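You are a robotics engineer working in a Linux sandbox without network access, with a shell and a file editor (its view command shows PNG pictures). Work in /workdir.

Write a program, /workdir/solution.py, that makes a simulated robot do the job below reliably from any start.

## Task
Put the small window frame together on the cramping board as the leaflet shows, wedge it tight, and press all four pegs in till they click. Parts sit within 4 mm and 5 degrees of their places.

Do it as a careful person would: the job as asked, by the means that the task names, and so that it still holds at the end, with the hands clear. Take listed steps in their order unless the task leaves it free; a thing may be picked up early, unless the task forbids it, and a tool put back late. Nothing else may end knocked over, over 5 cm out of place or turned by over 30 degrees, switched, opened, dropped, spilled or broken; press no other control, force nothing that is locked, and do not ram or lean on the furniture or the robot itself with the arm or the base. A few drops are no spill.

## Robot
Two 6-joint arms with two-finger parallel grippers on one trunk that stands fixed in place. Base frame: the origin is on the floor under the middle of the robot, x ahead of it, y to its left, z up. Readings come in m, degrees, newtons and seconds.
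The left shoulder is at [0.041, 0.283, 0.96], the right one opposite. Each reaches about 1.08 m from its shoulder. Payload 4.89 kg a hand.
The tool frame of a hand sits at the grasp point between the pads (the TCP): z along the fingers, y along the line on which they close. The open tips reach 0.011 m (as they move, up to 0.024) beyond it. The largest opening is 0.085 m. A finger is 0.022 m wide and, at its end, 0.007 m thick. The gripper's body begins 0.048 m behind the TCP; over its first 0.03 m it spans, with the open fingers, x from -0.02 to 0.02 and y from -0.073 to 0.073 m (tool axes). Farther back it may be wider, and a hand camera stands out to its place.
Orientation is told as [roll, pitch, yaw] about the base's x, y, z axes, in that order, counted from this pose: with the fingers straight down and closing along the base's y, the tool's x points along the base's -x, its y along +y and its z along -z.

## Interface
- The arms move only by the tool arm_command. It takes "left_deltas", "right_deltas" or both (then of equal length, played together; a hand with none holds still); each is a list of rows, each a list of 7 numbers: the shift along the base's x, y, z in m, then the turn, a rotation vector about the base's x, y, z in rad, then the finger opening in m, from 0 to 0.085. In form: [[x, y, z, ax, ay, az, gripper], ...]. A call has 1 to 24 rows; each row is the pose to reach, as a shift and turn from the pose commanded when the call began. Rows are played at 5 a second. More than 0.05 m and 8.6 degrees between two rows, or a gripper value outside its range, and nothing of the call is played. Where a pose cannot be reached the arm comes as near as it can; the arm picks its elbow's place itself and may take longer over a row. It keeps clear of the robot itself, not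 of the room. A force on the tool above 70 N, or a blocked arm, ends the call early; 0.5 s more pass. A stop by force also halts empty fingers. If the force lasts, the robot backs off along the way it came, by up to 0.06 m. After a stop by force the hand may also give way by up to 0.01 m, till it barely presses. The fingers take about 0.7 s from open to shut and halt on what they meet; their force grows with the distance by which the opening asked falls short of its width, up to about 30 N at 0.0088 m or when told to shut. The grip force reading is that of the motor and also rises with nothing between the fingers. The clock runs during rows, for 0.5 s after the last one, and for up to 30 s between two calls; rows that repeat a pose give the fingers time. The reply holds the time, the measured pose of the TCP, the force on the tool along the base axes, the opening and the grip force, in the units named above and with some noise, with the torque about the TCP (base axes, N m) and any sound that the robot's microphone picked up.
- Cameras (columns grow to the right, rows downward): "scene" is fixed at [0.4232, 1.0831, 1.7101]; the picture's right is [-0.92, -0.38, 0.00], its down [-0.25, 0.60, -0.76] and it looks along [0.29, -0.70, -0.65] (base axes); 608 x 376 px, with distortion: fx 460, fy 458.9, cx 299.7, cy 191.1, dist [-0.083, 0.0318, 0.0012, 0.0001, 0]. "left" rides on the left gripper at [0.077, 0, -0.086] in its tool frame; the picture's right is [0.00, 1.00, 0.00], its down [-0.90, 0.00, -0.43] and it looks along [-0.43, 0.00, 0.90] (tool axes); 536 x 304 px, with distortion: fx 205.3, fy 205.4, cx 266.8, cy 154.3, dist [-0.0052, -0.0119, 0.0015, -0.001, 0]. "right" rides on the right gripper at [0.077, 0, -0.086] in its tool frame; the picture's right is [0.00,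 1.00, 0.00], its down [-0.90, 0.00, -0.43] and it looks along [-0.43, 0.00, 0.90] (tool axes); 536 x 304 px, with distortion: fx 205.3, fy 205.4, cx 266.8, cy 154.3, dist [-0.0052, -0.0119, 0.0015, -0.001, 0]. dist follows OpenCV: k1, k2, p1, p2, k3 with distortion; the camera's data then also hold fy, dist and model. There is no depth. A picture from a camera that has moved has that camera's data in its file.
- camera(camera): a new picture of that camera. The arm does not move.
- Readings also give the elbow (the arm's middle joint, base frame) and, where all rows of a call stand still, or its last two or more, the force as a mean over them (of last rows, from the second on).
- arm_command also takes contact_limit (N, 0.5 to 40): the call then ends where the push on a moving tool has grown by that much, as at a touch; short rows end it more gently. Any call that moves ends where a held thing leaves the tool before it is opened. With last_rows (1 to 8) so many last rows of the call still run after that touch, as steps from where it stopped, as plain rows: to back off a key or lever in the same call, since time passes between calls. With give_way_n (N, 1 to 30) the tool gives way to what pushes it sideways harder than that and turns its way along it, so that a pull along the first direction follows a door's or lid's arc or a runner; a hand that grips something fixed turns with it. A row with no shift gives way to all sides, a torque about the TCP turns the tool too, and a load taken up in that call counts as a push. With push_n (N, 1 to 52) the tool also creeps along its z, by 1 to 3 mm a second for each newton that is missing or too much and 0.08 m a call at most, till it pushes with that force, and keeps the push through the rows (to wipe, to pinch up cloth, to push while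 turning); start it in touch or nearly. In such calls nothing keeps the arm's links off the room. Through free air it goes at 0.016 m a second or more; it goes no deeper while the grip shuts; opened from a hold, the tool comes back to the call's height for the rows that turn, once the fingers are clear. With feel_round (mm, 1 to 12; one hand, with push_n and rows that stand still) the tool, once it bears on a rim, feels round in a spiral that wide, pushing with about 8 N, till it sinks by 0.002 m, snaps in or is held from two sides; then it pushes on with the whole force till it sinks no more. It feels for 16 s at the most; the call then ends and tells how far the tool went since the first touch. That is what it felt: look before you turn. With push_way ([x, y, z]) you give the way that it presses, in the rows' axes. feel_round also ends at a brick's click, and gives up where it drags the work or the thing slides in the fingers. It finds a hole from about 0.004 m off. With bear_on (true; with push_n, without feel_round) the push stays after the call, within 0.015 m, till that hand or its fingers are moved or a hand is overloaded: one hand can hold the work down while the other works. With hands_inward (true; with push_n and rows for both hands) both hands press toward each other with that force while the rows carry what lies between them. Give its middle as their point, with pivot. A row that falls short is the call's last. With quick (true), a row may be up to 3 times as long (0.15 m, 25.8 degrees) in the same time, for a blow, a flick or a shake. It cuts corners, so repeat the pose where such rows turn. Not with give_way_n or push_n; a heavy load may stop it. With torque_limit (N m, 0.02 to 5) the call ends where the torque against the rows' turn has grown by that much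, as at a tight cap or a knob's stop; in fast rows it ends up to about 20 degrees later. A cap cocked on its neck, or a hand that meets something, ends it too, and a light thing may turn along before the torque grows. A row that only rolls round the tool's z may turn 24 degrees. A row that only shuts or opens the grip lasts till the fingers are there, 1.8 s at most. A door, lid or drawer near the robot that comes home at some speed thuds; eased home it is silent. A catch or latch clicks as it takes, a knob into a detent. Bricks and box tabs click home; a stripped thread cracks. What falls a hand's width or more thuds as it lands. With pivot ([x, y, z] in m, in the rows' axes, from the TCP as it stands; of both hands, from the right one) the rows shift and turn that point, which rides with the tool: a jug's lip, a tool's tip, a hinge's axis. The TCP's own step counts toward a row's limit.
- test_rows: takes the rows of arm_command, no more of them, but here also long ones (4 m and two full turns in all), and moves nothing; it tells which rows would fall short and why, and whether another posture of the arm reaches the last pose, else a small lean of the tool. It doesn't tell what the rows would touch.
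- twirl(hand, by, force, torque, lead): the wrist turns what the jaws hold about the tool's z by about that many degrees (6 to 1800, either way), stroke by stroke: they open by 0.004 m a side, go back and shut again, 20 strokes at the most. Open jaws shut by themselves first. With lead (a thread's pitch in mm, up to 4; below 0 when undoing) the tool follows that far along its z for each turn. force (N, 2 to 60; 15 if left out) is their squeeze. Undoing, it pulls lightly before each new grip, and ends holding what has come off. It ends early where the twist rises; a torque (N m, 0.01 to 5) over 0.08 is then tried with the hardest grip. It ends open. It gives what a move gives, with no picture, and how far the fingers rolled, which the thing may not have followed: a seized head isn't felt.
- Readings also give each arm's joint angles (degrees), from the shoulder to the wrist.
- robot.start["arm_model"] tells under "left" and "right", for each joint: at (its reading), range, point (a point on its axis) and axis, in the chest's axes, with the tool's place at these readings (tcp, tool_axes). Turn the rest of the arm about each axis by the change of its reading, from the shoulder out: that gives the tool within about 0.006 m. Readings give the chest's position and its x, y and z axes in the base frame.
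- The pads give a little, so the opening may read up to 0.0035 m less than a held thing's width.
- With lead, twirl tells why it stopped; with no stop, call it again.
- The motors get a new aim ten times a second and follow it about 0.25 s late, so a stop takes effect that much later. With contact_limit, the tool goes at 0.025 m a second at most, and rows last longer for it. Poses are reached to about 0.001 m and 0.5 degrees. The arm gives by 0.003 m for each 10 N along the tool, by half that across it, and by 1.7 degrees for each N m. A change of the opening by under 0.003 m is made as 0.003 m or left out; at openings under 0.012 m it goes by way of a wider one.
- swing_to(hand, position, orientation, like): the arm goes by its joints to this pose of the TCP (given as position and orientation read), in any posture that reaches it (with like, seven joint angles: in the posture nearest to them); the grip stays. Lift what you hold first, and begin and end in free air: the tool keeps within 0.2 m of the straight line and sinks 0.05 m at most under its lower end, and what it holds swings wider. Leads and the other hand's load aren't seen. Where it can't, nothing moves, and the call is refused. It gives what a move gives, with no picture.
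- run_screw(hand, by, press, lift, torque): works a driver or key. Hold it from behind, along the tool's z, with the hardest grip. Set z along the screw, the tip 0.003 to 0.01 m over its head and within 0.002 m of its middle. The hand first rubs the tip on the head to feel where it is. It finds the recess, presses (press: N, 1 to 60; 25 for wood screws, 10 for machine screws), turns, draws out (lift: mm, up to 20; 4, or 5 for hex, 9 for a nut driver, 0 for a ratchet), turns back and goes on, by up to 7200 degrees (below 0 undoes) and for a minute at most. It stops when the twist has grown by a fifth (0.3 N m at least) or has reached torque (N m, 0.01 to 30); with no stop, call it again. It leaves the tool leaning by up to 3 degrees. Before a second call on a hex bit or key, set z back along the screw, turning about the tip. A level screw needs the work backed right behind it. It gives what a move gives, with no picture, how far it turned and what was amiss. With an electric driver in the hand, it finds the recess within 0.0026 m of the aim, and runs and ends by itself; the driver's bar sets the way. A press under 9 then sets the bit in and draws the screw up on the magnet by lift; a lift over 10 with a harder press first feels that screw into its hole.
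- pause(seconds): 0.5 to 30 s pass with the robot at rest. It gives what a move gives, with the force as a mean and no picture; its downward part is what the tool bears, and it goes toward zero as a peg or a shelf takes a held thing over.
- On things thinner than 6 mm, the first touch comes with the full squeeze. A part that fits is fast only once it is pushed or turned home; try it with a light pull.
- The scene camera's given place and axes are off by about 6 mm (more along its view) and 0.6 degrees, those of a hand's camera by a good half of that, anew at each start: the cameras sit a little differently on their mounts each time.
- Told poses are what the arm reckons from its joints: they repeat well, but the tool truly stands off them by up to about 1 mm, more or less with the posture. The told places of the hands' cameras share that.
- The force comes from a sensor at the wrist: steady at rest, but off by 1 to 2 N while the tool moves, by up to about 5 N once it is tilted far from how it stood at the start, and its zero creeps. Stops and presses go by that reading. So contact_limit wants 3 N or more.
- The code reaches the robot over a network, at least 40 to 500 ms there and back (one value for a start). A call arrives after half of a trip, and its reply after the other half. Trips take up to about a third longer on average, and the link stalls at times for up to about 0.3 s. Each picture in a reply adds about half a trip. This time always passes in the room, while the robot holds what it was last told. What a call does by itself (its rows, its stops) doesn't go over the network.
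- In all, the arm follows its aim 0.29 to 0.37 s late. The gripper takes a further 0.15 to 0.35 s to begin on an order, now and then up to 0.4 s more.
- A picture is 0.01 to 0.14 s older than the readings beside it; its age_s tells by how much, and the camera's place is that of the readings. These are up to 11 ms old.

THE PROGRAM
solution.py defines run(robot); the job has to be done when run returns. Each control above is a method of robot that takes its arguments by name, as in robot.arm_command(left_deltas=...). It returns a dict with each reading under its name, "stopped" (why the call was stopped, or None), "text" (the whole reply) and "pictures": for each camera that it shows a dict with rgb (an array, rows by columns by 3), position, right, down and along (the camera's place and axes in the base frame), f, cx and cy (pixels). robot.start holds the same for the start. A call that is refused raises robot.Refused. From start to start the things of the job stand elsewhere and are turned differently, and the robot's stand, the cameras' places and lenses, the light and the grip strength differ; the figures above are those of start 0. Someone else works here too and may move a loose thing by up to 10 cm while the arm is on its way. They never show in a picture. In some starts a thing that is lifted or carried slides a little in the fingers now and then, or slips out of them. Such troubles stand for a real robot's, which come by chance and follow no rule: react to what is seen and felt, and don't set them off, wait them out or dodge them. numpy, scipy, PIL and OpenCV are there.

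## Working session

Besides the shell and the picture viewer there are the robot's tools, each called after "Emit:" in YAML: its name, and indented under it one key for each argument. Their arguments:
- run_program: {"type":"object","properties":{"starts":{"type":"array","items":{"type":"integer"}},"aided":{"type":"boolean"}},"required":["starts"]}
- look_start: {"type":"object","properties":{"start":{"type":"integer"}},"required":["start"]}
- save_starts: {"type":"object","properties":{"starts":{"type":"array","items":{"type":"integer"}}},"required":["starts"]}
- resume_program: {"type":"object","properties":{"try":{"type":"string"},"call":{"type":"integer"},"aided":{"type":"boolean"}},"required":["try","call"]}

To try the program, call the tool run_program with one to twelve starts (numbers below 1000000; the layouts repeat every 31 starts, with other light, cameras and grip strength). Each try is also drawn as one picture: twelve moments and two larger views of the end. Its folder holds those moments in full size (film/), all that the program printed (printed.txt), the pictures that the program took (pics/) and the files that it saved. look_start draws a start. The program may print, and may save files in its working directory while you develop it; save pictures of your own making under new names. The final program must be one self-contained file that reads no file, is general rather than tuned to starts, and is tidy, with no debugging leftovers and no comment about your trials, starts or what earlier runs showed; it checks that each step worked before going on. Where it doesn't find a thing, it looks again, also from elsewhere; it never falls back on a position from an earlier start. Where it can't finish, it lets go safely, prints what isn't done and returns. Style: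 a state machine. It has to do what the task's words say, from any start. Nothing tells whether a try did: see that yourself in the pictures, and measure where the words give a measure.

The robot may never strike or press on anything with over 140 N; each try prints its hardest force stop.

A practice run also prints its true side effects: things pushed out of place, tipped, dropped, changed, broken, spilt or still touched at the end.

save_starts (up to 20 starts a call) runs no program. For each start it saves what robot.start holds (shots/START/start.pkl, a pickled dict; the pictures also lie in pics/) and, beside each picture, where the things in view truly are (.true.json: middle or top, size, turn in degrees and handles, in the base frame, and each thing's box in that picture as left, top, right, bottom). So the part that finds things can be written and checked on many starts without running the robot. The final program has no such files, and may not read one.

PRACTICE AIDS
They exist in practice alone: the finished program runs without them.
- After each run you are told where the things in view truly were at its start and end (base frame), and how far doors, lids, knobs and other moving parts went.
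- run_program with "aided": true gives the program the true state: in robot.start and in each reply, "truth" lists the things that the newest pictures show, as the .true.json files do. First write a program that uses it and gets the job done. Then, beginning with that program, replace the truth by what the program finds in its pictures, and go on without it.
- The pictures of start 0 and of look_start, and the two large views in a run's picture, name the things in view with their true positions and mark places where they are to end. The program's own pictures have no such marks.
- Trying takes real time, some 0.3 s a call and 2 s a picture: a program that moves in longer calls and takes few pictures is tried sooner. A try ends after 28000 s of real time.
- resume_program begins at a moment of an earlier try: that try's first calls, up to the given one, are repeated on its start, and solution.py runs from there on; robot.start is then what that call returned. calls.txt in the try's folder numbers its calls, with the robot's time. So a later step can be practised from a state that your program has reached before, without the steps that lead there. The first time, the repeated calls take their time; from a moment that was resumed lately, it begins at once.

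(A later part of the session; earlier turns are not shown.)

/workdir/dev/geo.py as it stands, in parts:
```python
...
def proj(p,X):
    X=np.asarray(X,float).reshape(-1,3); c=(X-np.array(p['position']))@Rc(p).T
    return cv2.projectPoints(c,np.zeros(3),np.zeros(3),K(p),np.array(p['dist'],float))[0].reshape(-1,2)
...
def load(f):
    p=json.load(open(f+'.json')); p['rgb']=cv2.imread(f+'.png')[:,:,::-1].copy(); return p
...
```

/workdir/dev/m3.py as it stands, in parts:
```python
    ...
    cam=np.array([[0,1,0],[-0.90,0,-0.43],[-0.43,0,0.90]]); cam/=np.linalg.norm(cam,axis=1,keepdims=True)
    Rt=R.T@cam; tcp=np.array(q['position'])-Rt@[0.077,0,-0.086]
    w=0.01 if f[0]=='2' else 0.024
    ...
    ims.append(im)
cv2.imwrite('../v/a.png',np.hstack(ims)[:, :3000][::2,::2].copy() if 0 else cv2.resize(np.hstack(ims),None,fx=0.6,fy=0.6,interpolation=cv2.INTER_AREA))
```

View /workdir/v/a.png

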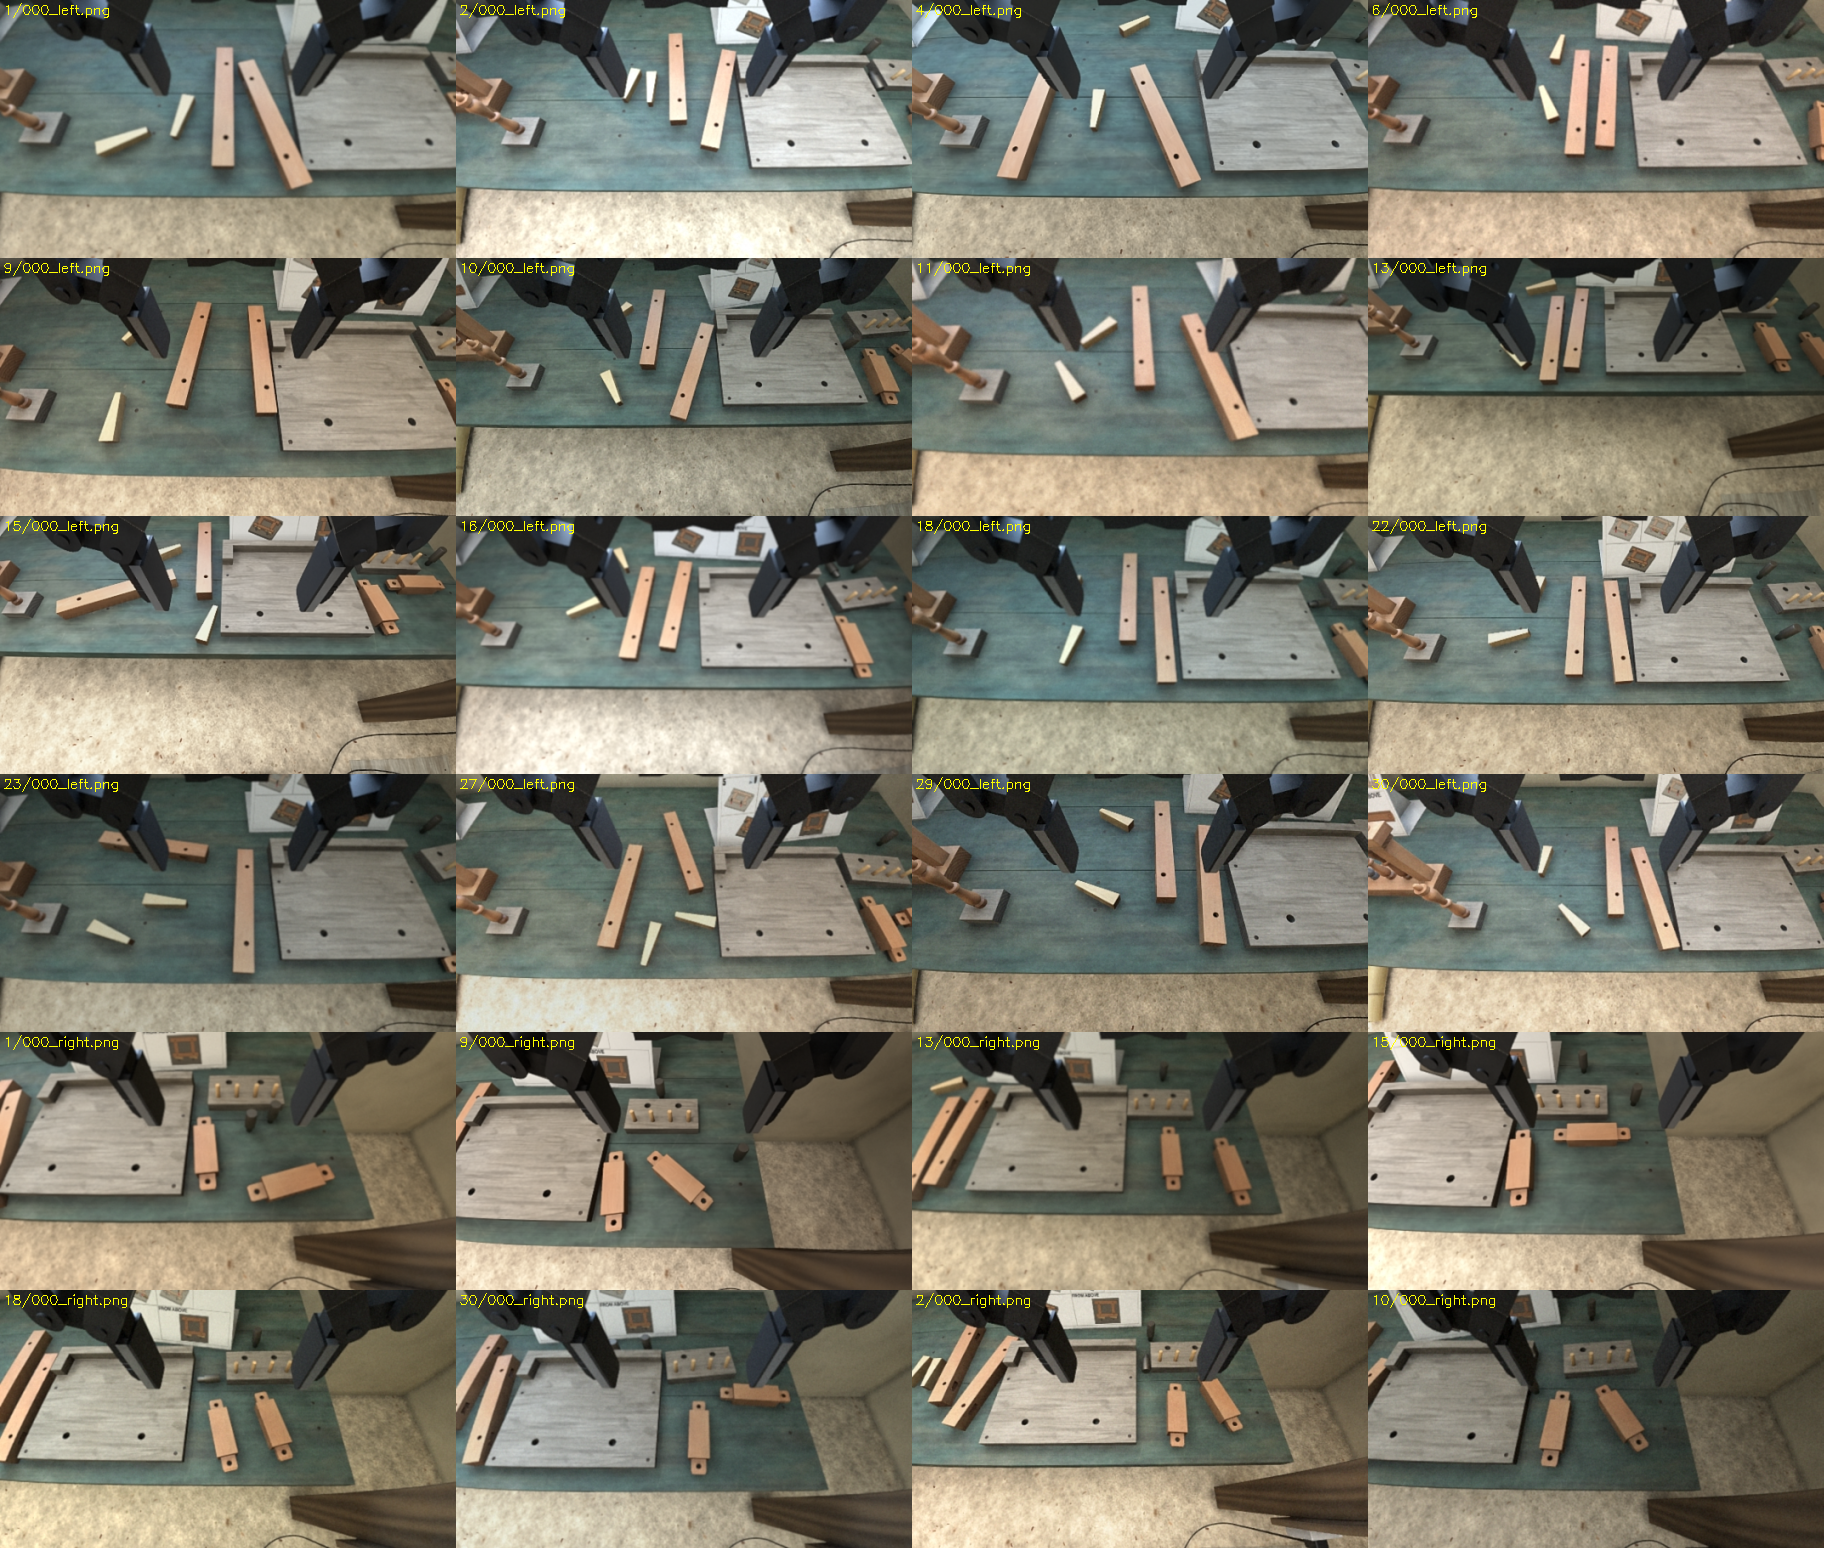

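```bash
cd /workdir/dev && cat > col.py <<'E'
from geo import *
import collections
cols={'frame stile':(0,128,255),'frame rail':(0,80,200),'cramp wedge':(0,220,220),'round dog':(0,0,0),'frame peg':(255,0,255),'peg block':(255,0,0),'bench':(128,160,0),'board':(128,128,128)}
can=np.full((900,1800,3),255,'u1')
def put(a,b,c,k): cv2.circle(can,(int(300+a*600+900*k),int(400-b*600)),2,c,-1)
for s in range(32):
  for c in ('left','right'):
    p=load(f'../shots/{s}/pics/000_{c}'); ts=json.load(open(f'../shots/{s}/pics/000_{c}.true.json'))['things']
    lg=np.log(cv2.GaussianBlur(p['rgb'].astype('f4'),(0,0),0.7)+6)
    def col(P):
        uv=proj(p,P); ok=(uv[:,0]>2)&(uv[:,0]<533)&(uv[:,1]>2)&((uv[:,1]<180)|((abs(uv[:,0]-267)<55)&(uv[:,1]<280)))
        v=lg[uv[ok,1].round().astype(int),uv[ok,0].round().astype(int)]
        return np.c_[v[:,0]-v[:,1],v[:,2]-v[:,1],v[:,1]]
    g=np.random.rand(400,2)
    bd=col(np.c_[0.73+0.1*g[:,0],-0.09+0.08*g[:,1],0*g[:,0]+0.762])
    if len(bd)<50: continue
    w=np.median(bd,0)
    b=col(np.c_[0.66+0.4*g[:,0],(0.3+0.3*g[:,1]) if c=='left' else (-0.45+0.15*g[:,1]),0*g[:,0]+0.74])
    b=b[(b-w)[:,0]<-0.04]
    def show(v,k,n):
        for a in v[:n]-w: put(a[0],a[1],cols[k],0); put(a[0],a[2]/3,cols[k],1)
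    show(b,'bench',40); show(bd,'board',10)
    print(s,c,np.round(w,2),np.round(np.median(b,0)-w,2) if len(b) else '')
    for t in ts:
        if t['name'] in cols:
            y=np.radians(t['yaw']); u=np.array([np.cos(y),np.sin(y),0]); z=np.array([0,0,1.])
            if t['name'] in('round dog','frame peg'): P=np.array(t['centre'])+z*np.linspace(0,0.022,4)[:,None]*(t['tilt']<5)
            else: P=np.array(t['centre'])+z*t['size'][2]/2+u*np.linspace(-.2,.2,4)[:,None]*t['size'][0]
            show(col(P),t['name'],4)
for k in (0,1):
  for v in np.arange(-0.4,0.8,0.1):
    cv2.putText(can,'%.1f'%v,(int(290+v*600+900*k),890),0,0.4,(0,0,0)); cv2.putText(can,'%.1f'%(-v*(1+2*k)),(5+900*k,int(400+v*600)),0,0.4,(0,0,0))
cv2.imwrite('../v/a.png',can)
E
python col.py | head -70 | paste - - 
```

```text
0 right [-0.01 -0.01  5.16] [-0.18 -0.03 -0.62]	1 left [ 0.   -0.06  5.05] [-0.2   0.07 -0.29]
1 right [ 0.06 -0.1   5.15] [-0.16 -0.06 -0.7 ]	2 left [-0.   -0.02  5.41] [-0.13  0.01 -0.33]
2 right [ 0.05 -0.09  5.29] [-0.18 -0.04 -0.69]	3 right [ 0.07 -0.08  5.13] [-0.16 -0.05 -0.68]
4 left [-0.02 -0.02  5.14] [-0.2   0.04 -0.27]	5 left [ 0.07 -0.07  5.18] [-0.13  0.01 -0.19]
5 right [ 0.07 -0.07  5.28] [-0.16 -0.02 -0.6 ]	6 left [ 0.06 -0.07  5.2 ] [-0.15  0.02 -0.3 ]
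7 right [ 0.05 -0.12  5.39] [-0.18 -0.02 -0.72]	8 right [ 0.03 -0.1   4.89] [-0.18 -0.   -0.72]
9 left [ 0.08 -0.14  5.01] [-0.2   0.03 -0.35]	9 right [ 0.08 -0.11  5.12] [-0.18 -0.01 -0.67]
10 left [-0.01 -0.06  5.02] [-0.15  0.   -0.31]	10 right [ 0.03 -0.08  5.  ] [-0.18 -0.02 -0.72]
11 left [ 0.05 -0.07  5.11] [-0.21  0.06 -0.28]	11 right [ 0.01 -0.05  4.99] [-0.17 -0.04 -0.56]
13 left [ 0.01 -0.09  4.95] [-0.17 -0.   -0.22]	13 right [ 0.04 -0.11  5.07] [-0.16 -0.03 -0.64]
14 right [-0.03 -0.04  4.9 ] [-0.16 -0.04 -0.72]	15 right [ 0.06 -0.08  5.21] [-0.17 -0.04 -0.74]
16 left [ 0.02 -0.04  5.23] [-0.13 -0.02 -0.23]	16 right [-0.   -0.04  5.2 ] [-0.19 -0.   -0.75]
17 left [ 0.05 -0.09  5.19] [-0.17  0.02 -0.22]	18 left [-0.04 -0.03  5.1 ] [-0.17  0.04 -0.25]
18 right [ 0.02 -0.09  5.22] [-0.17 -0.03 -0.76]	19 left [ 0.02 -0.07  5.1 ] [-0.15  0.   -0.23]
19 right [-0.01 -0.03  5.08] [-0.17 -0.01 -0.71]	20 right [ 0.04 -0.1   5.03] [-0.18 -0.03 -0.6 ]
21 left [ 0.01 -0.04  5.08] [-0.15 -0.   -0.24]	21 right [ 0.02 -0.04  5.31] [-0.17 -0.03 -0.72]
22 left [ 0.03 -0.06  5.15] [-0.15  0.03 -0.24]	22 right [-0.01 -0.03  5.32] [-0.18 -0.03 -0.7 ]
23 left [ 0.02 -0.07  4.89] [-0.16  0.   -0.33]	24 right [ 0.03 -0.05  5.08] [-0.17 -0.03 -0.72]
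25 right [ 0.2  -0.18  5.07] [-0.16 -0.03 -0.67]	26 right [-0.03 -0.01  5.13] [-0.17 -0.02 -0.65]
27 left [ 0.07 -0.1   4.98] [-0.19  0.01 -0.29]	29 left [ 0.02 -0.06  4.94] [-0.21  0.06 -0.28]
29 right [ 0.02 -0.06  5.  ] [-0.17 -0.03 -0.66]	30 left [ 0.04 -0.06  5.18] [-0.16  0.02 -0.25]
30 right [-0.02 -0.02  5.19] [-0.16 -0.04 -0.76]	31 right [ 0.05 -0.09  4.97] [-0.17 -0.04 -0.67]
```

View /workdir/v/a.png

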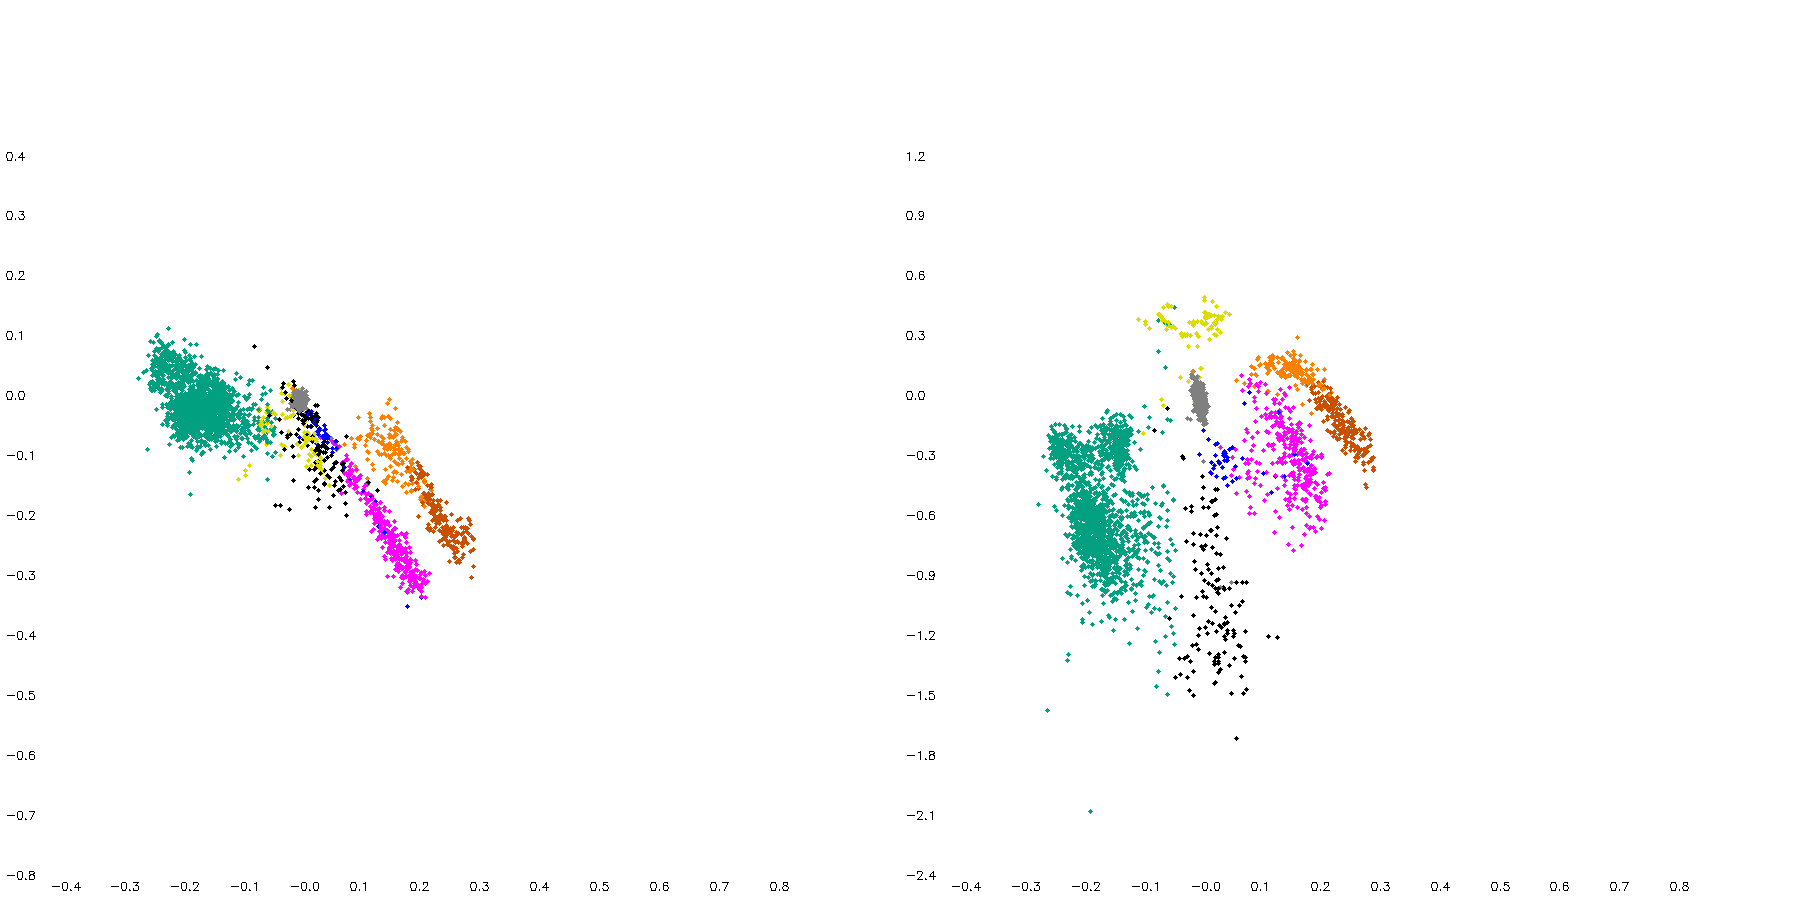

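```bash
mkdir -p /workdir/src && cd /workdir/src && cat > 10_geometry.py <<'E'
"""Builds the small window frame on the cramping board, wedges it and presses its pegs home.

The hand cameras are calibrated on the board, the parts are found by fitting their edges, and
every grip, push and route is checked against a box model of the arms and the bench. Lengths
are in metres, angles in degrees. A tool pose is (x, y, z, yaw, tilt, roll).
"""
import itertools

import cv2
import numpy as np
from numpy.linalg import inv, norm
from scipy.spatial.transform import Rotation

BENCH_Z = 0.740
BOARD_Z = 0.762
UP = np.array([0.0, 0.0, 1.0])
CUBE = np.array(list(itertools.product((-1.0, 1.0), repeat=3)))
FINGERS_DOWN = np.diag([-1.0, 1.0, -1.0])


class Trouble(Exception):
    """A step went wrong in a way that a fresh look and another try may put right."""


# ---------------------------------------------------------------- geometry

def frame(x=0.0, y=0.0, z=0.0, yaw=0.0, pitch=0.0, roll=0.0):
    result = np.eye(4)
    result[:3, :3] = Rotation.from_euler("xyz", [roll, pitch, yaw], degrees=True).as_matrix()
    result[:3, 3] = x, y, z
    return result


def nudge(change):
    """The frame for a small shift and a rotation vector in degrees."""
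    result = np.eye(4)
    result[:3, :3] = cv2.Rodrigues(np.radians(change[3:]))[0]
    result[:3, 3] = change[:3]
    return result


def carry(transform, points):
    return np.asarray(points) @ transform[:3, :3].T + transform[:3, 3]


def unit(vectors):
    return vectors / np.maximum(norm(vectors, axis=-1, keepdims=True), 1e-9)


def wrap(angle):
    return (angle + 180.0) % 360.0 - 180.0


def heading(vector):
    return np.degrees(np.arctan2(vector[..., 1], vector[..., 0]))


def ramp(value, low, high):
    return np.clip((value - low) / (high - low), 0.0, 1.0)


def combinations(*choices):
    """One column for each list of choices, running through all their combinations."""
    return [grid.ravel() for grid in np.meshgrid(*choices, indexing="ij")]


def tool_frames(poses):
    poses = np.asarray(poses, float)
    flat = poses.reshape(-1, 6)
    frames = np.tile(np.eye(4), (len(flat), 1, 1))
    if len(flat):
        turns = Rotation.from_euler("ZXY", flat[:, [3, 5, 4]] * [1, 1, -1], degrees=True)
        frames[:, :3, :3] = turns.as_matrix() @ FINGERS_DOWN
        frames[:, :3, 3] = flat[:, :3]
    return frames.reshape(poses.shape[:-1] + (4, 4))


def tool_poses(frames):
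    """Yaw and roll are those of the closing line, and tilt leans the fingers about that line."""
    closing = frames[..., :3, 1]
    yaw = wrap(heading(closing) - 90.0)
    roll = np.degrees(np.arcsin(np.clip(closing[..., 2], -1.0, 1.0)))
    tilt = np.degrees(np.arctan2(-frames[..., 2, 0], -frames[..., 2, 2]))
    return np.concatenate([frames[..., :3, 3], np.stack([yaw, tilt, roll], -1)], -1)


def shifted(pose, shift):
    return np.asarray(pose) + np.r_[shift, 0.0, 0.0, 0.0]


def box(x0, x1, y0, y1, z0, z1):
    """A box, as the map that stretches the cube from -1 to 1 over it."""
    result = np.diag([abs(x1 - x0) / 2, abs(y1 - y0) / 2, abs(z1 - z0) / 2, 1.0])
    result[:3, 3] = (x0 + x1) / 2, (y0 + y1) / 2, (z0 + z1) / 2
    return result


def beams(starts, ends, side, radius):
    """Square boxes round the lines from starts to ends."""
    half = (ends - starts) / 2
    boxes = np.tile(np.eye(4), (len(starts), 1, 1))
    boxes[:, :3] = np.stack([half, side * radius, np.cross(unit(half), side) * radius, starts + half], -1)
    return boxes


def clearance(boxes, obstacles, enough=0.03):
    """The least gap between each row of boxes and the obstacles, by separating axes."""
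    least = np.full(boxes.shape[:-2], enough)
    spans, middles = boxes[..., :3, :3], boxes[..., :3, 3]
    for obstacle in obstacles:
        half = norm(obstacle[:3, :3], axis=0)
        axes = (obstacle[:3, :3] / half).T
        offset = middles - obstacle[:3, 3]
        gap = (abs(offset @ axes.T) - half - abs(axes @ spans).sum(-1)).max(-1)
        near = gap < least
        if near.any():
            own = unit(spans[near].transpose(0, 2, 1))
            tests = np.concatenate([own, unit(np.cross(own[:, :, None], axes).reshape(-1, 9, 3))], 1)
            apart = (abs(tests @ offset[near][:, :, None])[..., 0] - abs(tests @ spans[near]).sum(-1)
                     - abs(tests @ obstacle[:3, :3]).sum(-1))
            least[near] = np.minimum(least[near], np.maximum(gap[near], apart.max(-1)))
    return least.min(-1)


E
cat > 20_shapes.py <<'E'
# ---------------------------------------------------------------- shapes

def oblong(x0, x1, y0, y1):
    return [(x0, y0), (x1, y0), (x1, y1), (x0, y1)]


def circle(x, y, radius, sides=16):
    turn = np.linspace(0.0, 2 * np.pi, sides, endpoint=False)
    return np.c_[x + radius * np.cos(turn), y + radius * np.sin(turn)]


def level(outline, z):
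    return np.c_[outline, np.full(len(outline), z)]


def prism(outline, z0, z1):
    return level(outline, z0), level(outline, z1)


def turned(x0, radius0, x1, radius1):
    """A cylinder or a blunt cone along x."""
    return tuple(np.roll(level(circle(0.0, 0.0, radius, 24), x), 1, axis=1)
                 for x, radius in ((x0, radius0), (x1, radius1)))


class Shape:
    """Convex solids, each spanned between two outlines, and the rims of holes in their faces."""

    def __init__(self, name, solids, rims=(), spacing=0.004):
        self.name = name
        self.corners = [np.vstack(solid) for solid in solids]
        self.boxes = np.array([box(*np.c_[c.min(0), c.max(0)].ravel()) for c in self.corners])
        self.planes = []
        edges, skin = [], []
        for low, high in solids:
            middle = (low.mean(0) + high.mean(0)) / 2
            sides = unit(np.cross(np.roll(low, -1, 0) - low, high - low))
            sides *= np.sign(((low - middle) * sides).sum(1))[:, None]
            top = unit(high.mean(0) - middle)
            normals, anchors = np.vstack([sides, top, -top]), np.vstack([low, high[0], low[0]])
            self.planes.append(np.c_[normals, -(normals * anchors).sum(1)])
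            for i in range(len(low)):
                edges += [(low[i - 1], low[i], sides[i - 1], -top, 0), (high[i - 1], high[i], sides[i - 1], top, 0),
                          (low[i], high[i], sides[i - 1], sides[i], 1 if len(low) > 8 else 0)]
            skin += [middle + 0.6 * (share * low + (1 - share) * high - middle) for share in (0.0, 0.5, 1.0)]
        for rim, normal in rims:
            edges += [(rim[i - 1], rim[i], normal, normal, 2) for i in range(len(rim))]
        samples = []
        for start, end, one, other, style in edges:
            count = max(1, round(norm(end - start) / spacing))
            samples += [np.r_[start + (end - start) * (i + 0.5) / count, unit(end - start), one, other, style]
                        for i in range(count)]
        self.points, self.tangents, self.one, self.other, style = np.split(np.array(samples), [3, 6, 9, 12], 1)
        self.is_smooth, self.is_rim = style[:, 0] == 1, style[:, 0] == 2
        self.inside = np.vstack(skin)

    def edges_seen_from(self, eye):
        sight = unit(eye - self.points)
        one, other = (sight * self.one).sum(1), (sight * self.other).sum(1)
        facing = np.where(self.is_smooth, one * other < 0, np.maximum(one, other) > 0.25 * self.is_rim)
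        return np.flatnonzero(facing & (abs((sight * self.tangents).sum(1)) < 0.95))


def holes(places, radius, z):
    return [(level(circle(x, y, radius), z), UP) for x, y in places]


def mortise(x):
    return level(oblong(x - 0.0155, x + 0.0155, -0.0055, 0.0055), 0.02)[:, [0, 2, 1]], np.array([0.0, 1.0, 0.0])


def tenon(way):
    outline = [(0.055, -0.015), (0.079, -0.015), (0.085, -0.012), (0.085, 0.012), (0.079, 0.015), (0.055, 0.015)]
    return prism(np.array(outline) * way, -0.005, 0.005)


DOG_HOLES = [(-0.0975, 0.085), (-0.0975, -0.085)]
STILE_HOLES = [(0.095, 0.005), (-0.095, 0.005)]
BLOCK_HOLES = [(x, -0.024) for x in (-0.066, -0.022, 0.022, 0.066)]

BOARD = Shape("board",
              [prism(oblong(-0.15, 0.15, -0.18, 0.18), BENCH_Z - BOARD_Z, 0.0),
               prism(oblong(0.125, 0.15, -0.18, 0.18), 0.0, 0.022), prism(oblong(0.07, 0.125, 0.15, 0.18), 0.0, 0.022)],
              holes(DOG_HOLES, 0.008, 0.0) + holes(itertools.product((-0.135, 0.03), (-0.165, 0.165)), 0.004, 0.0),
              spacing=0.01)
LEAFLET = Shape("leaflet", [prism(oblong(0.0, 0.305, -0.215, 0.215), -0.002, 0.0)], spacing=0.01)
BLOCK = Shape("peg block", [prism(oblong(-0.09, 0.09, -0.0475, 0.0475), -0.012, 0.012)],
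              holes([(-0.04, 0.024), (0.04, 0.024)], 0.008, 0.012))
STILE = Shape("stile", [prism(oblong(-0.15, 0.15, -0.02, 0.02), -0.015, 0.015)],
              holes(STILE_HOLES, 0.005, 0.015) + [mortise(-0.095), mortise(0.095)], spacing=0.006)
RAIL = Shape("rail", [prism(oblong(-0.055, 0.055, -0.022, 0.022), -0.015, 0.015), tenon(1), tenon(-1)],
             holes([(-0.07, 0.0), (0.07, 0.0)], 0.0053, 0.005))
WEDGE = Shape("wedge", [prism([(-0.05, -0.006), (0.05, -0.014), (0.05, 0.014), (-0.05, 0.006)], -0.012, 0.012)],
              spacing=0.003)
DOG = Shape("dog", [turned(-0.01, 0.012, 0.03, 0.012), turned(-0.027, 0.0077, -0.01, 0.0077),
                    turned(-0.03, 0.0055, -0.027, 0.0077)], spacing=0.0025)
PEG = Shape("peg", [turned(-0.016, 0.005, 0.025, 0.005), turned(-0.025, 0.0025, -0.016, 0.005)], spacing=0.002)


class Thing:
    """A shape at the pose where it was last seen."""

    def __init__(self, shape, pose):
        self.shape, self.pose = shape, pose

    @property
    def middle(self):
        return self.pose[:3, 3]

    @property
    def boxes(self):
        return self.pose @ self.shape.boxes

    @property
    def corners(self):
        return carry(self.pose, np.vstack(self.shape.corners))

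    def hides(self, points, eye):
        """Which of the points lie behind or in this thing, as seen from the eye."""
        back = inv(self.pose)
        points, eye = carry(back, points), carry(back, eye)
        hidden = np.zeros(len(points), bool)
        for planes in self.shape.planes:
            here = points @ planes[:, :3].T + planes[:, 3] + 0.0006
            there = planes[:, :3] @ eye + planes[:, 3] + 0.0006
            share = here / np.where(abs(here - there) < 1e-9, 1e-9, here - there)
            enters = np.where(here > 0, np.where(there < 0, share, 2.0), 0.0).max(1)
            leaves = np.where((here <= 0) & (there > 0), share, 1.0).min(1)
            hidden |= enters < leaves
        return hidden


E
cat > 30_hand.py <<'E'
# ---------------------------------------------------------------- the robot's shape

OPEN = 0.085
PAD = 0.011                                     # half the width of a finger
LENS = np.array([0.077, 0.0, -0.086])           # the camera, in the tool frame
UPPER_ARM, FOREARM, INBOARD, WRIST_LINK, WRIST_TO_TCP = 0.425, 0.392, 0.134, 0.1, 0.242


def tip_reach(opening):
    """How far the fingertips stand beyond the TCP."""
    return np.sqrt(0.0575 ** 2 - (opening / 2 - 0.0055) ** 2) - 0.033


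def gripper_boxes(opening):
    """The tips and the fingers first, then the knuckles, the linkage, the body and the camera."""
    tip, inner = tip_reach(opening), opening / 2
    pieces = [(PAD, inner + 0.0065, tip - 0.007, tip), (PAD, inner + 0.0125, tip - 0.042, tip - 0.007),
              (0.015, min(inner + 0.04, 0.075), -0.05, tip - 0.04)]
    return np.array([box(-half, half, way * inner, way * outer, z0, z1)
                     for half, outer, z0, z1 in pieces for way in (1, -1)]
                    + [box(-0.022, 0.022, -0.075, 0.075, -0.1, -0.046), box(-0.062, 0.045, -0.045, 0.045, -0.16, -0.08),
                       box(0.04, 0.106, -0.025, 0.025, -0.125, -0.074)])


class Posture:
    """The elbow-up posture of one arm for each of many tool frames."""

    def __init__(self, side, frames):
        self.side, self.frames = side, frames
        self.shoulder = np.array([0.06, 0.42 * side, 0.96])
        self.axis = frames[:, :3, 2]
        self.wrist = frames[:, :3, 3] - WRIST_TO_TCP * self.axis
        out = self.wrist - self.shoulder
        swing = np.arctan2(out[:, 1], out[:, 0]) + side * np.arcsin(INBOARD / np.maximum(norm(out[:, :2], axis=1), 0.2))
        self.ahead = np.c_[np.cos(swing), np.sin(swing), np.zeros(len(swing))]
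        self.across = np.cross(UP, self.ahead)
        self.link = unit(np.cross(self.axis, self.across))
        out = out - WRIST_LINK * self.link
        self.run, self.rise = (out * self.ahead).sum(1), out[:, 2]
        self.stretch = np.hypot(self.run, self.rise)
        self.twist = np.degrees(np.arccos(np.clip(-(frames[:, :3, 0] * self.link).sum(1), -1.0, 1.0)))
        self.in_reach = (self.stretch < 0.811) & (self.stretch > 0.25) & (self.twist < 168.0)

    def boxes(self):
        """The forearm and the three wrist housings, with a margin."""
        stretch = np.minimum(self.stretch, UPPER_ARM + FOREARM)
        lift = np.arctan2(self.rise, self.run) + np.arccos(
            np.clip((UPPER_ARM ** 2 + stretch ** 2 - FOREARM ** 2) / (2 * UPPER_ARM * stretch), -1.0, 1.0))
        elbow = self.shoulder + UPPER_ARM * (np.cos(lift)[:, None] * self.ahead + np.sin(lift)[:, None] * UP)
        inner = self.wrist - WRIST_LINK * self.link
        outward = self.side * self.across
        outer = inner + INBOARD * outward
        return np.stack([beams(elbow, outer, self.across, 0.05),
                         beams(inner, outer + 0.06 * outward, self.link, 0.055),
                         beams(inner - 0.065 * self.link, self.wrist, self.across, 0.055),
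                         beams(self.wrist - 0.07 * self.axis, self.wrist + 0.1 * self.axis, self.link, 0.055)], 1)


E
cat > 40_vision.py <<'E'
# ---------------------------------------------------------------- vision

CELL = 0.003                                    # the size of a cell in the maps of the bench
MAP_X, MAP_Y = np.arange(0.5, 1.4, CELL), np.arange(-0.85, 0.95, CELL)
AT_REST = np.array([0.01, 0.01, 0.0003, 0.1, 0.1, 10.0])


def cells(points):
    """Column and row of points in the maps."""
    return (points[..., [1, 0]] - [MAP_Y[0], MAP_X[0]]) / CELL


def paint(image, points, value, grow=0):
    hull = cv2.convexHull(np.round(np.clip(points, -2000, 2000) * 8).astype(np.int32))
    cv2.fillConvexPoly(image, hull, value, shift=3)
    if grow:
        cv2.polylines(image, [hull], True, value, 2 * grow + 1, shift=3)


def sample(image, pixels):
    pixels = pixels.astype(np.float32)
    return cv2.remap(image, pixels[..., 0], pixels[..., 1], cv2.INTER_LINEAR)


class View:
    """A picture from a hand's camera, placed by that hand's present calibration."""

    def __init__(self, hand, picture, tool, opening):
        self.hand, self.picture, self.tool, self.opening = hand, picture, tool, opening
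        self.told = np.eye(4)
        axes = np.array([picture["right"], picture["down"], picture["along"]], float).T
        self.told[:3, :3] = Rotation.from_matrix(axes).as_matrix()
        self.told[:3, 3] = picture["position"]
        red, green, blue = cv2.split(cv2.GaussianBlur(np.asarray(picture["rgb"], np.float32), (0, 0), 0.6) + 6.0)
        self.tone = cv2.merge([(red + green + blue) / 3, 2.0 * (red - green), green - blue])
        self.colour = cv2.GaussianBlur(cv2.merge([np.log(red / green), np.log(green)]), (0, 0), 0.7)
        self.settle()

    def settle(self):
        """Takes over the hand's calibration and blanks out the hand's own fingers."""
        self.camera = self.told @ self.hand.mount
        self.eye = self.camera[:3, 3]
        self.free = np.zeros(self.tone.shape[:2], np.uint8)
        self.free[3:-3, 3:-3] = 1
        for piece in self.tool @ gripper_boxes(self.opening)[:7]:
            paint(self.free, self.project(carry(piece, CUBE)), 0, 2 if self.hand.calibrated else 10)

    def project(self, points, camera=None):
        camera = self.camera if camera is None else camera
        local = (points - camera[:3, 3]) @ camera[:3, :3]
        depth = np.maximum(local[..., 2], 1e-3)
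        x, y = local[..., 0] / depth, local[..., 1] / depth
        k1, k2, p1, p2, k3 = self.picture.get("dist", [0.0] * 5)
        r2 = np.minimum(x * x + y * y, 3.0)
        scale = 1 + r2 * (k1 + r2 * (k2 + r2 * k3)) + 2 * np.clip(p1 * y + p2 * x, -0.02, 0.02)
        return np.stack([self.picture["f"] * (x * scale + p2 * r2) + self.picture["cx"],
                         self.picture.get("fy", self.picture["f"]) * (y * scale + p1 * r2) + self.picture["cy"]], -1)

    def shows(self, points, things):
        """Which points are in the picture and hidden neither by the fingers nor by the things."""
        shown = sample(self.free, self.project(points)[None])[0] > 0
        for thing in things:
            if shown.any():
                shown[shown] = ~thing.hides(points[shown], self.eye)
        return shown

    def colour_of(self, points, things=()):
        """The median redness and log brightness at the points, or None if none shows."""
        shown = self.shows(points, things)
        return np.median(sample(self.colour, self.project(points[shown])[None])[0], 0) if shown.any() else None

    def visible_edges(self, thing, others):
        index = thing.shape.edges_seen_from(carry(inv(thing.pose), self.eye))
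        return index[self.shows(carry(thing.pose, thing.shape.points[index]), [thing, *others])]

    def match(self, thing, index, reach):
        """Seeks the picture's edge across each sampled edge: its normal, place, miss and contrast."""
        points = carry(thing.pose, thing.shape.points[index])
        pixels = self.project(points)
        along = unit(self.project(points + 0.001 * thing.shape.tangents[index] @ thing.pose[:3, :3].T) - pixels)
        normals = along[:, ::-1] * [1, -1]
        steps = np.arange(-2 * reach - 1.5, 2 * reach + 1.6, 0.5)
        line = pixels[:, None] + normals[:, None] * steps[:, None]
        profile = sum(sample(self.tone, line + aside * along[:, None]) for aside in (-1.0, 0.0, 1.0)) / 3
        slope = norm(profile[:, 2:] - profile[:, :-2], axis=2) / (profile[..., 0].mean(1, keepdims=True) + 25.0)
        before, here, after = slope[:, :-2], slope[:, 1:-1], slope[:, 2:]
        peaks = (here >= before) & (here > after) & (sample(self.free, line[:, 2:-2]) > 0)
        misses = steps[2:-2] + 0.25 * (before - after) / np.minimum(before + after - 2 * here, -1e-6)
        merit = peaks * np.minimum(here, 0.12) * np.exp(-0.5 * (misses / reach) ** 2)
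        best = np.arange(len(index)), merit.argmax(1)
        miss = np.where(peaks[best], misses[best], 0.0)
        return normals, (normals * pixels).sum(1) + miss, miss, ramp(here[best] * peaks[best], 0.012, 0.04)


def solve(misses, weights, spread, change, slack):
    """Robust least squares for the change that cancels the misses, with a prior of that spread."""
    for _ in range(3):
        now = misses(change)
        slopes = np.stack([(misses(change + step) - now) / 0.01 for step in np.diag(spread) * 0.01], 1)
        trust = weights / (1 + (now / slack) ** 2) / 0.7 ** 2
        curvature = slopes.T @ (slopes * trust[:, None]) + np.eye(len(spread))
        change = change - spread * np.linalg.solve(curvature, slopes.T @ (trust * now) + change / spread)
    return change


def fit(thing, views, others, spread=AT_REST, axes=None, reaches=(4.0, 2.5, 1.5, 1.0)):
    """Moves the thing till its edges lie on those in the views; spread is its freedom along the axes."""
    start = thing.pose
    axes = frame(*thing.middle) if axes is None else axes
    rest, change = inv(axes) @ start, np.zeros(6)
    seen = [(view, view.visible_edges(thing, others)) for view in views]
    seen = [(view, index) for view, index in seen if len(index) >= 6]
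    for reach in reaches if seen else ():
        found = [(view, thing.shape.points[index], *view.match(thing, index, reach)) for view, index in seen]

        def misses(trial):
            pose = axes @ nudge(trial) @ rest
            return np.concatenate([(view.project(carry(pose, points)) * normals).sum(1) - places
                                   for view, points, normals, places, _, _ in found])

        change = solve(misses, np.concatenate([each[-1] for each in found]), spread, change, 0.6 * reach)
        thing.pose = axes @ nudge(change) @ rest


def support(thing, views, others):
    """The share of the thing's visible edges that the views bear out, and how much of it they show."""
    hits, rims, shown = [np.zeros(0)], [np.zeros(0, bool)], 0.0
    for view in views:
        index = view.visible_edges(thing, others)
        if len(index) >= 6:
            _, _, miss, contrast = view.match(thing, index, 1.0)
            hits.append(contrast * ramp(abs(miss), 1.6, 0.8))
            rims.append(thing.shape.is_rim[index])
            shown = max(shown, len(index) / len(thing.shape.edges_seen_from(carry(inv(thing.pose), view.eye))))
    hits, weights = np.concatenate(hits), 1.0 + np.concatenate(rims)
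    return (hits @ weights) / max(weights.sum(), 1.0), shown


def calibrate(hand, views, board, others):
    """Finds how the camera sits on its mount, together with the place of the board."""
    spread = np.array([0.003, 0.003, 0.003, 0.4, 0.4, 0.4, 0.01, 0.01, 1.0])
    start, change = board.pose, np.zeros(9)
    for reach in (5.0, 4.0, 3.0, 2.0, 1.5, 1.0, 1.0):
        seen = [(view, view.visible_edges(board, others)) for view in views]
        found = [(view, BOARD.points[index], *view.match(board, index, reach), 1 + 2 * BOARD.is_rim[index])
                 for view, index in seen if len(index)]

        def misses(trial):
            mount, pose = nudge(trial[:6]), start @ frame(trial[6], trial[7], yaw=trial[8])
            return np.concatenate([(view.project(carry(pose, points), view.told @ mount) * normals).sum(1) - places
                                   for view, points, normals, places, _, _, _ in found])

        change = solve(misses, np.concatenate([each[-2] * each[-1] for each in found]), spread, change, 0.4 * reach)
        hand.mount, board.pose = nudge(change[:6]), start @ frame(change[6], change[7], yaw=change[8])
        hand.calibrated = reach <= 2.0
        for view in views:
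            view.settle()


E
```

```text
(no output)
```

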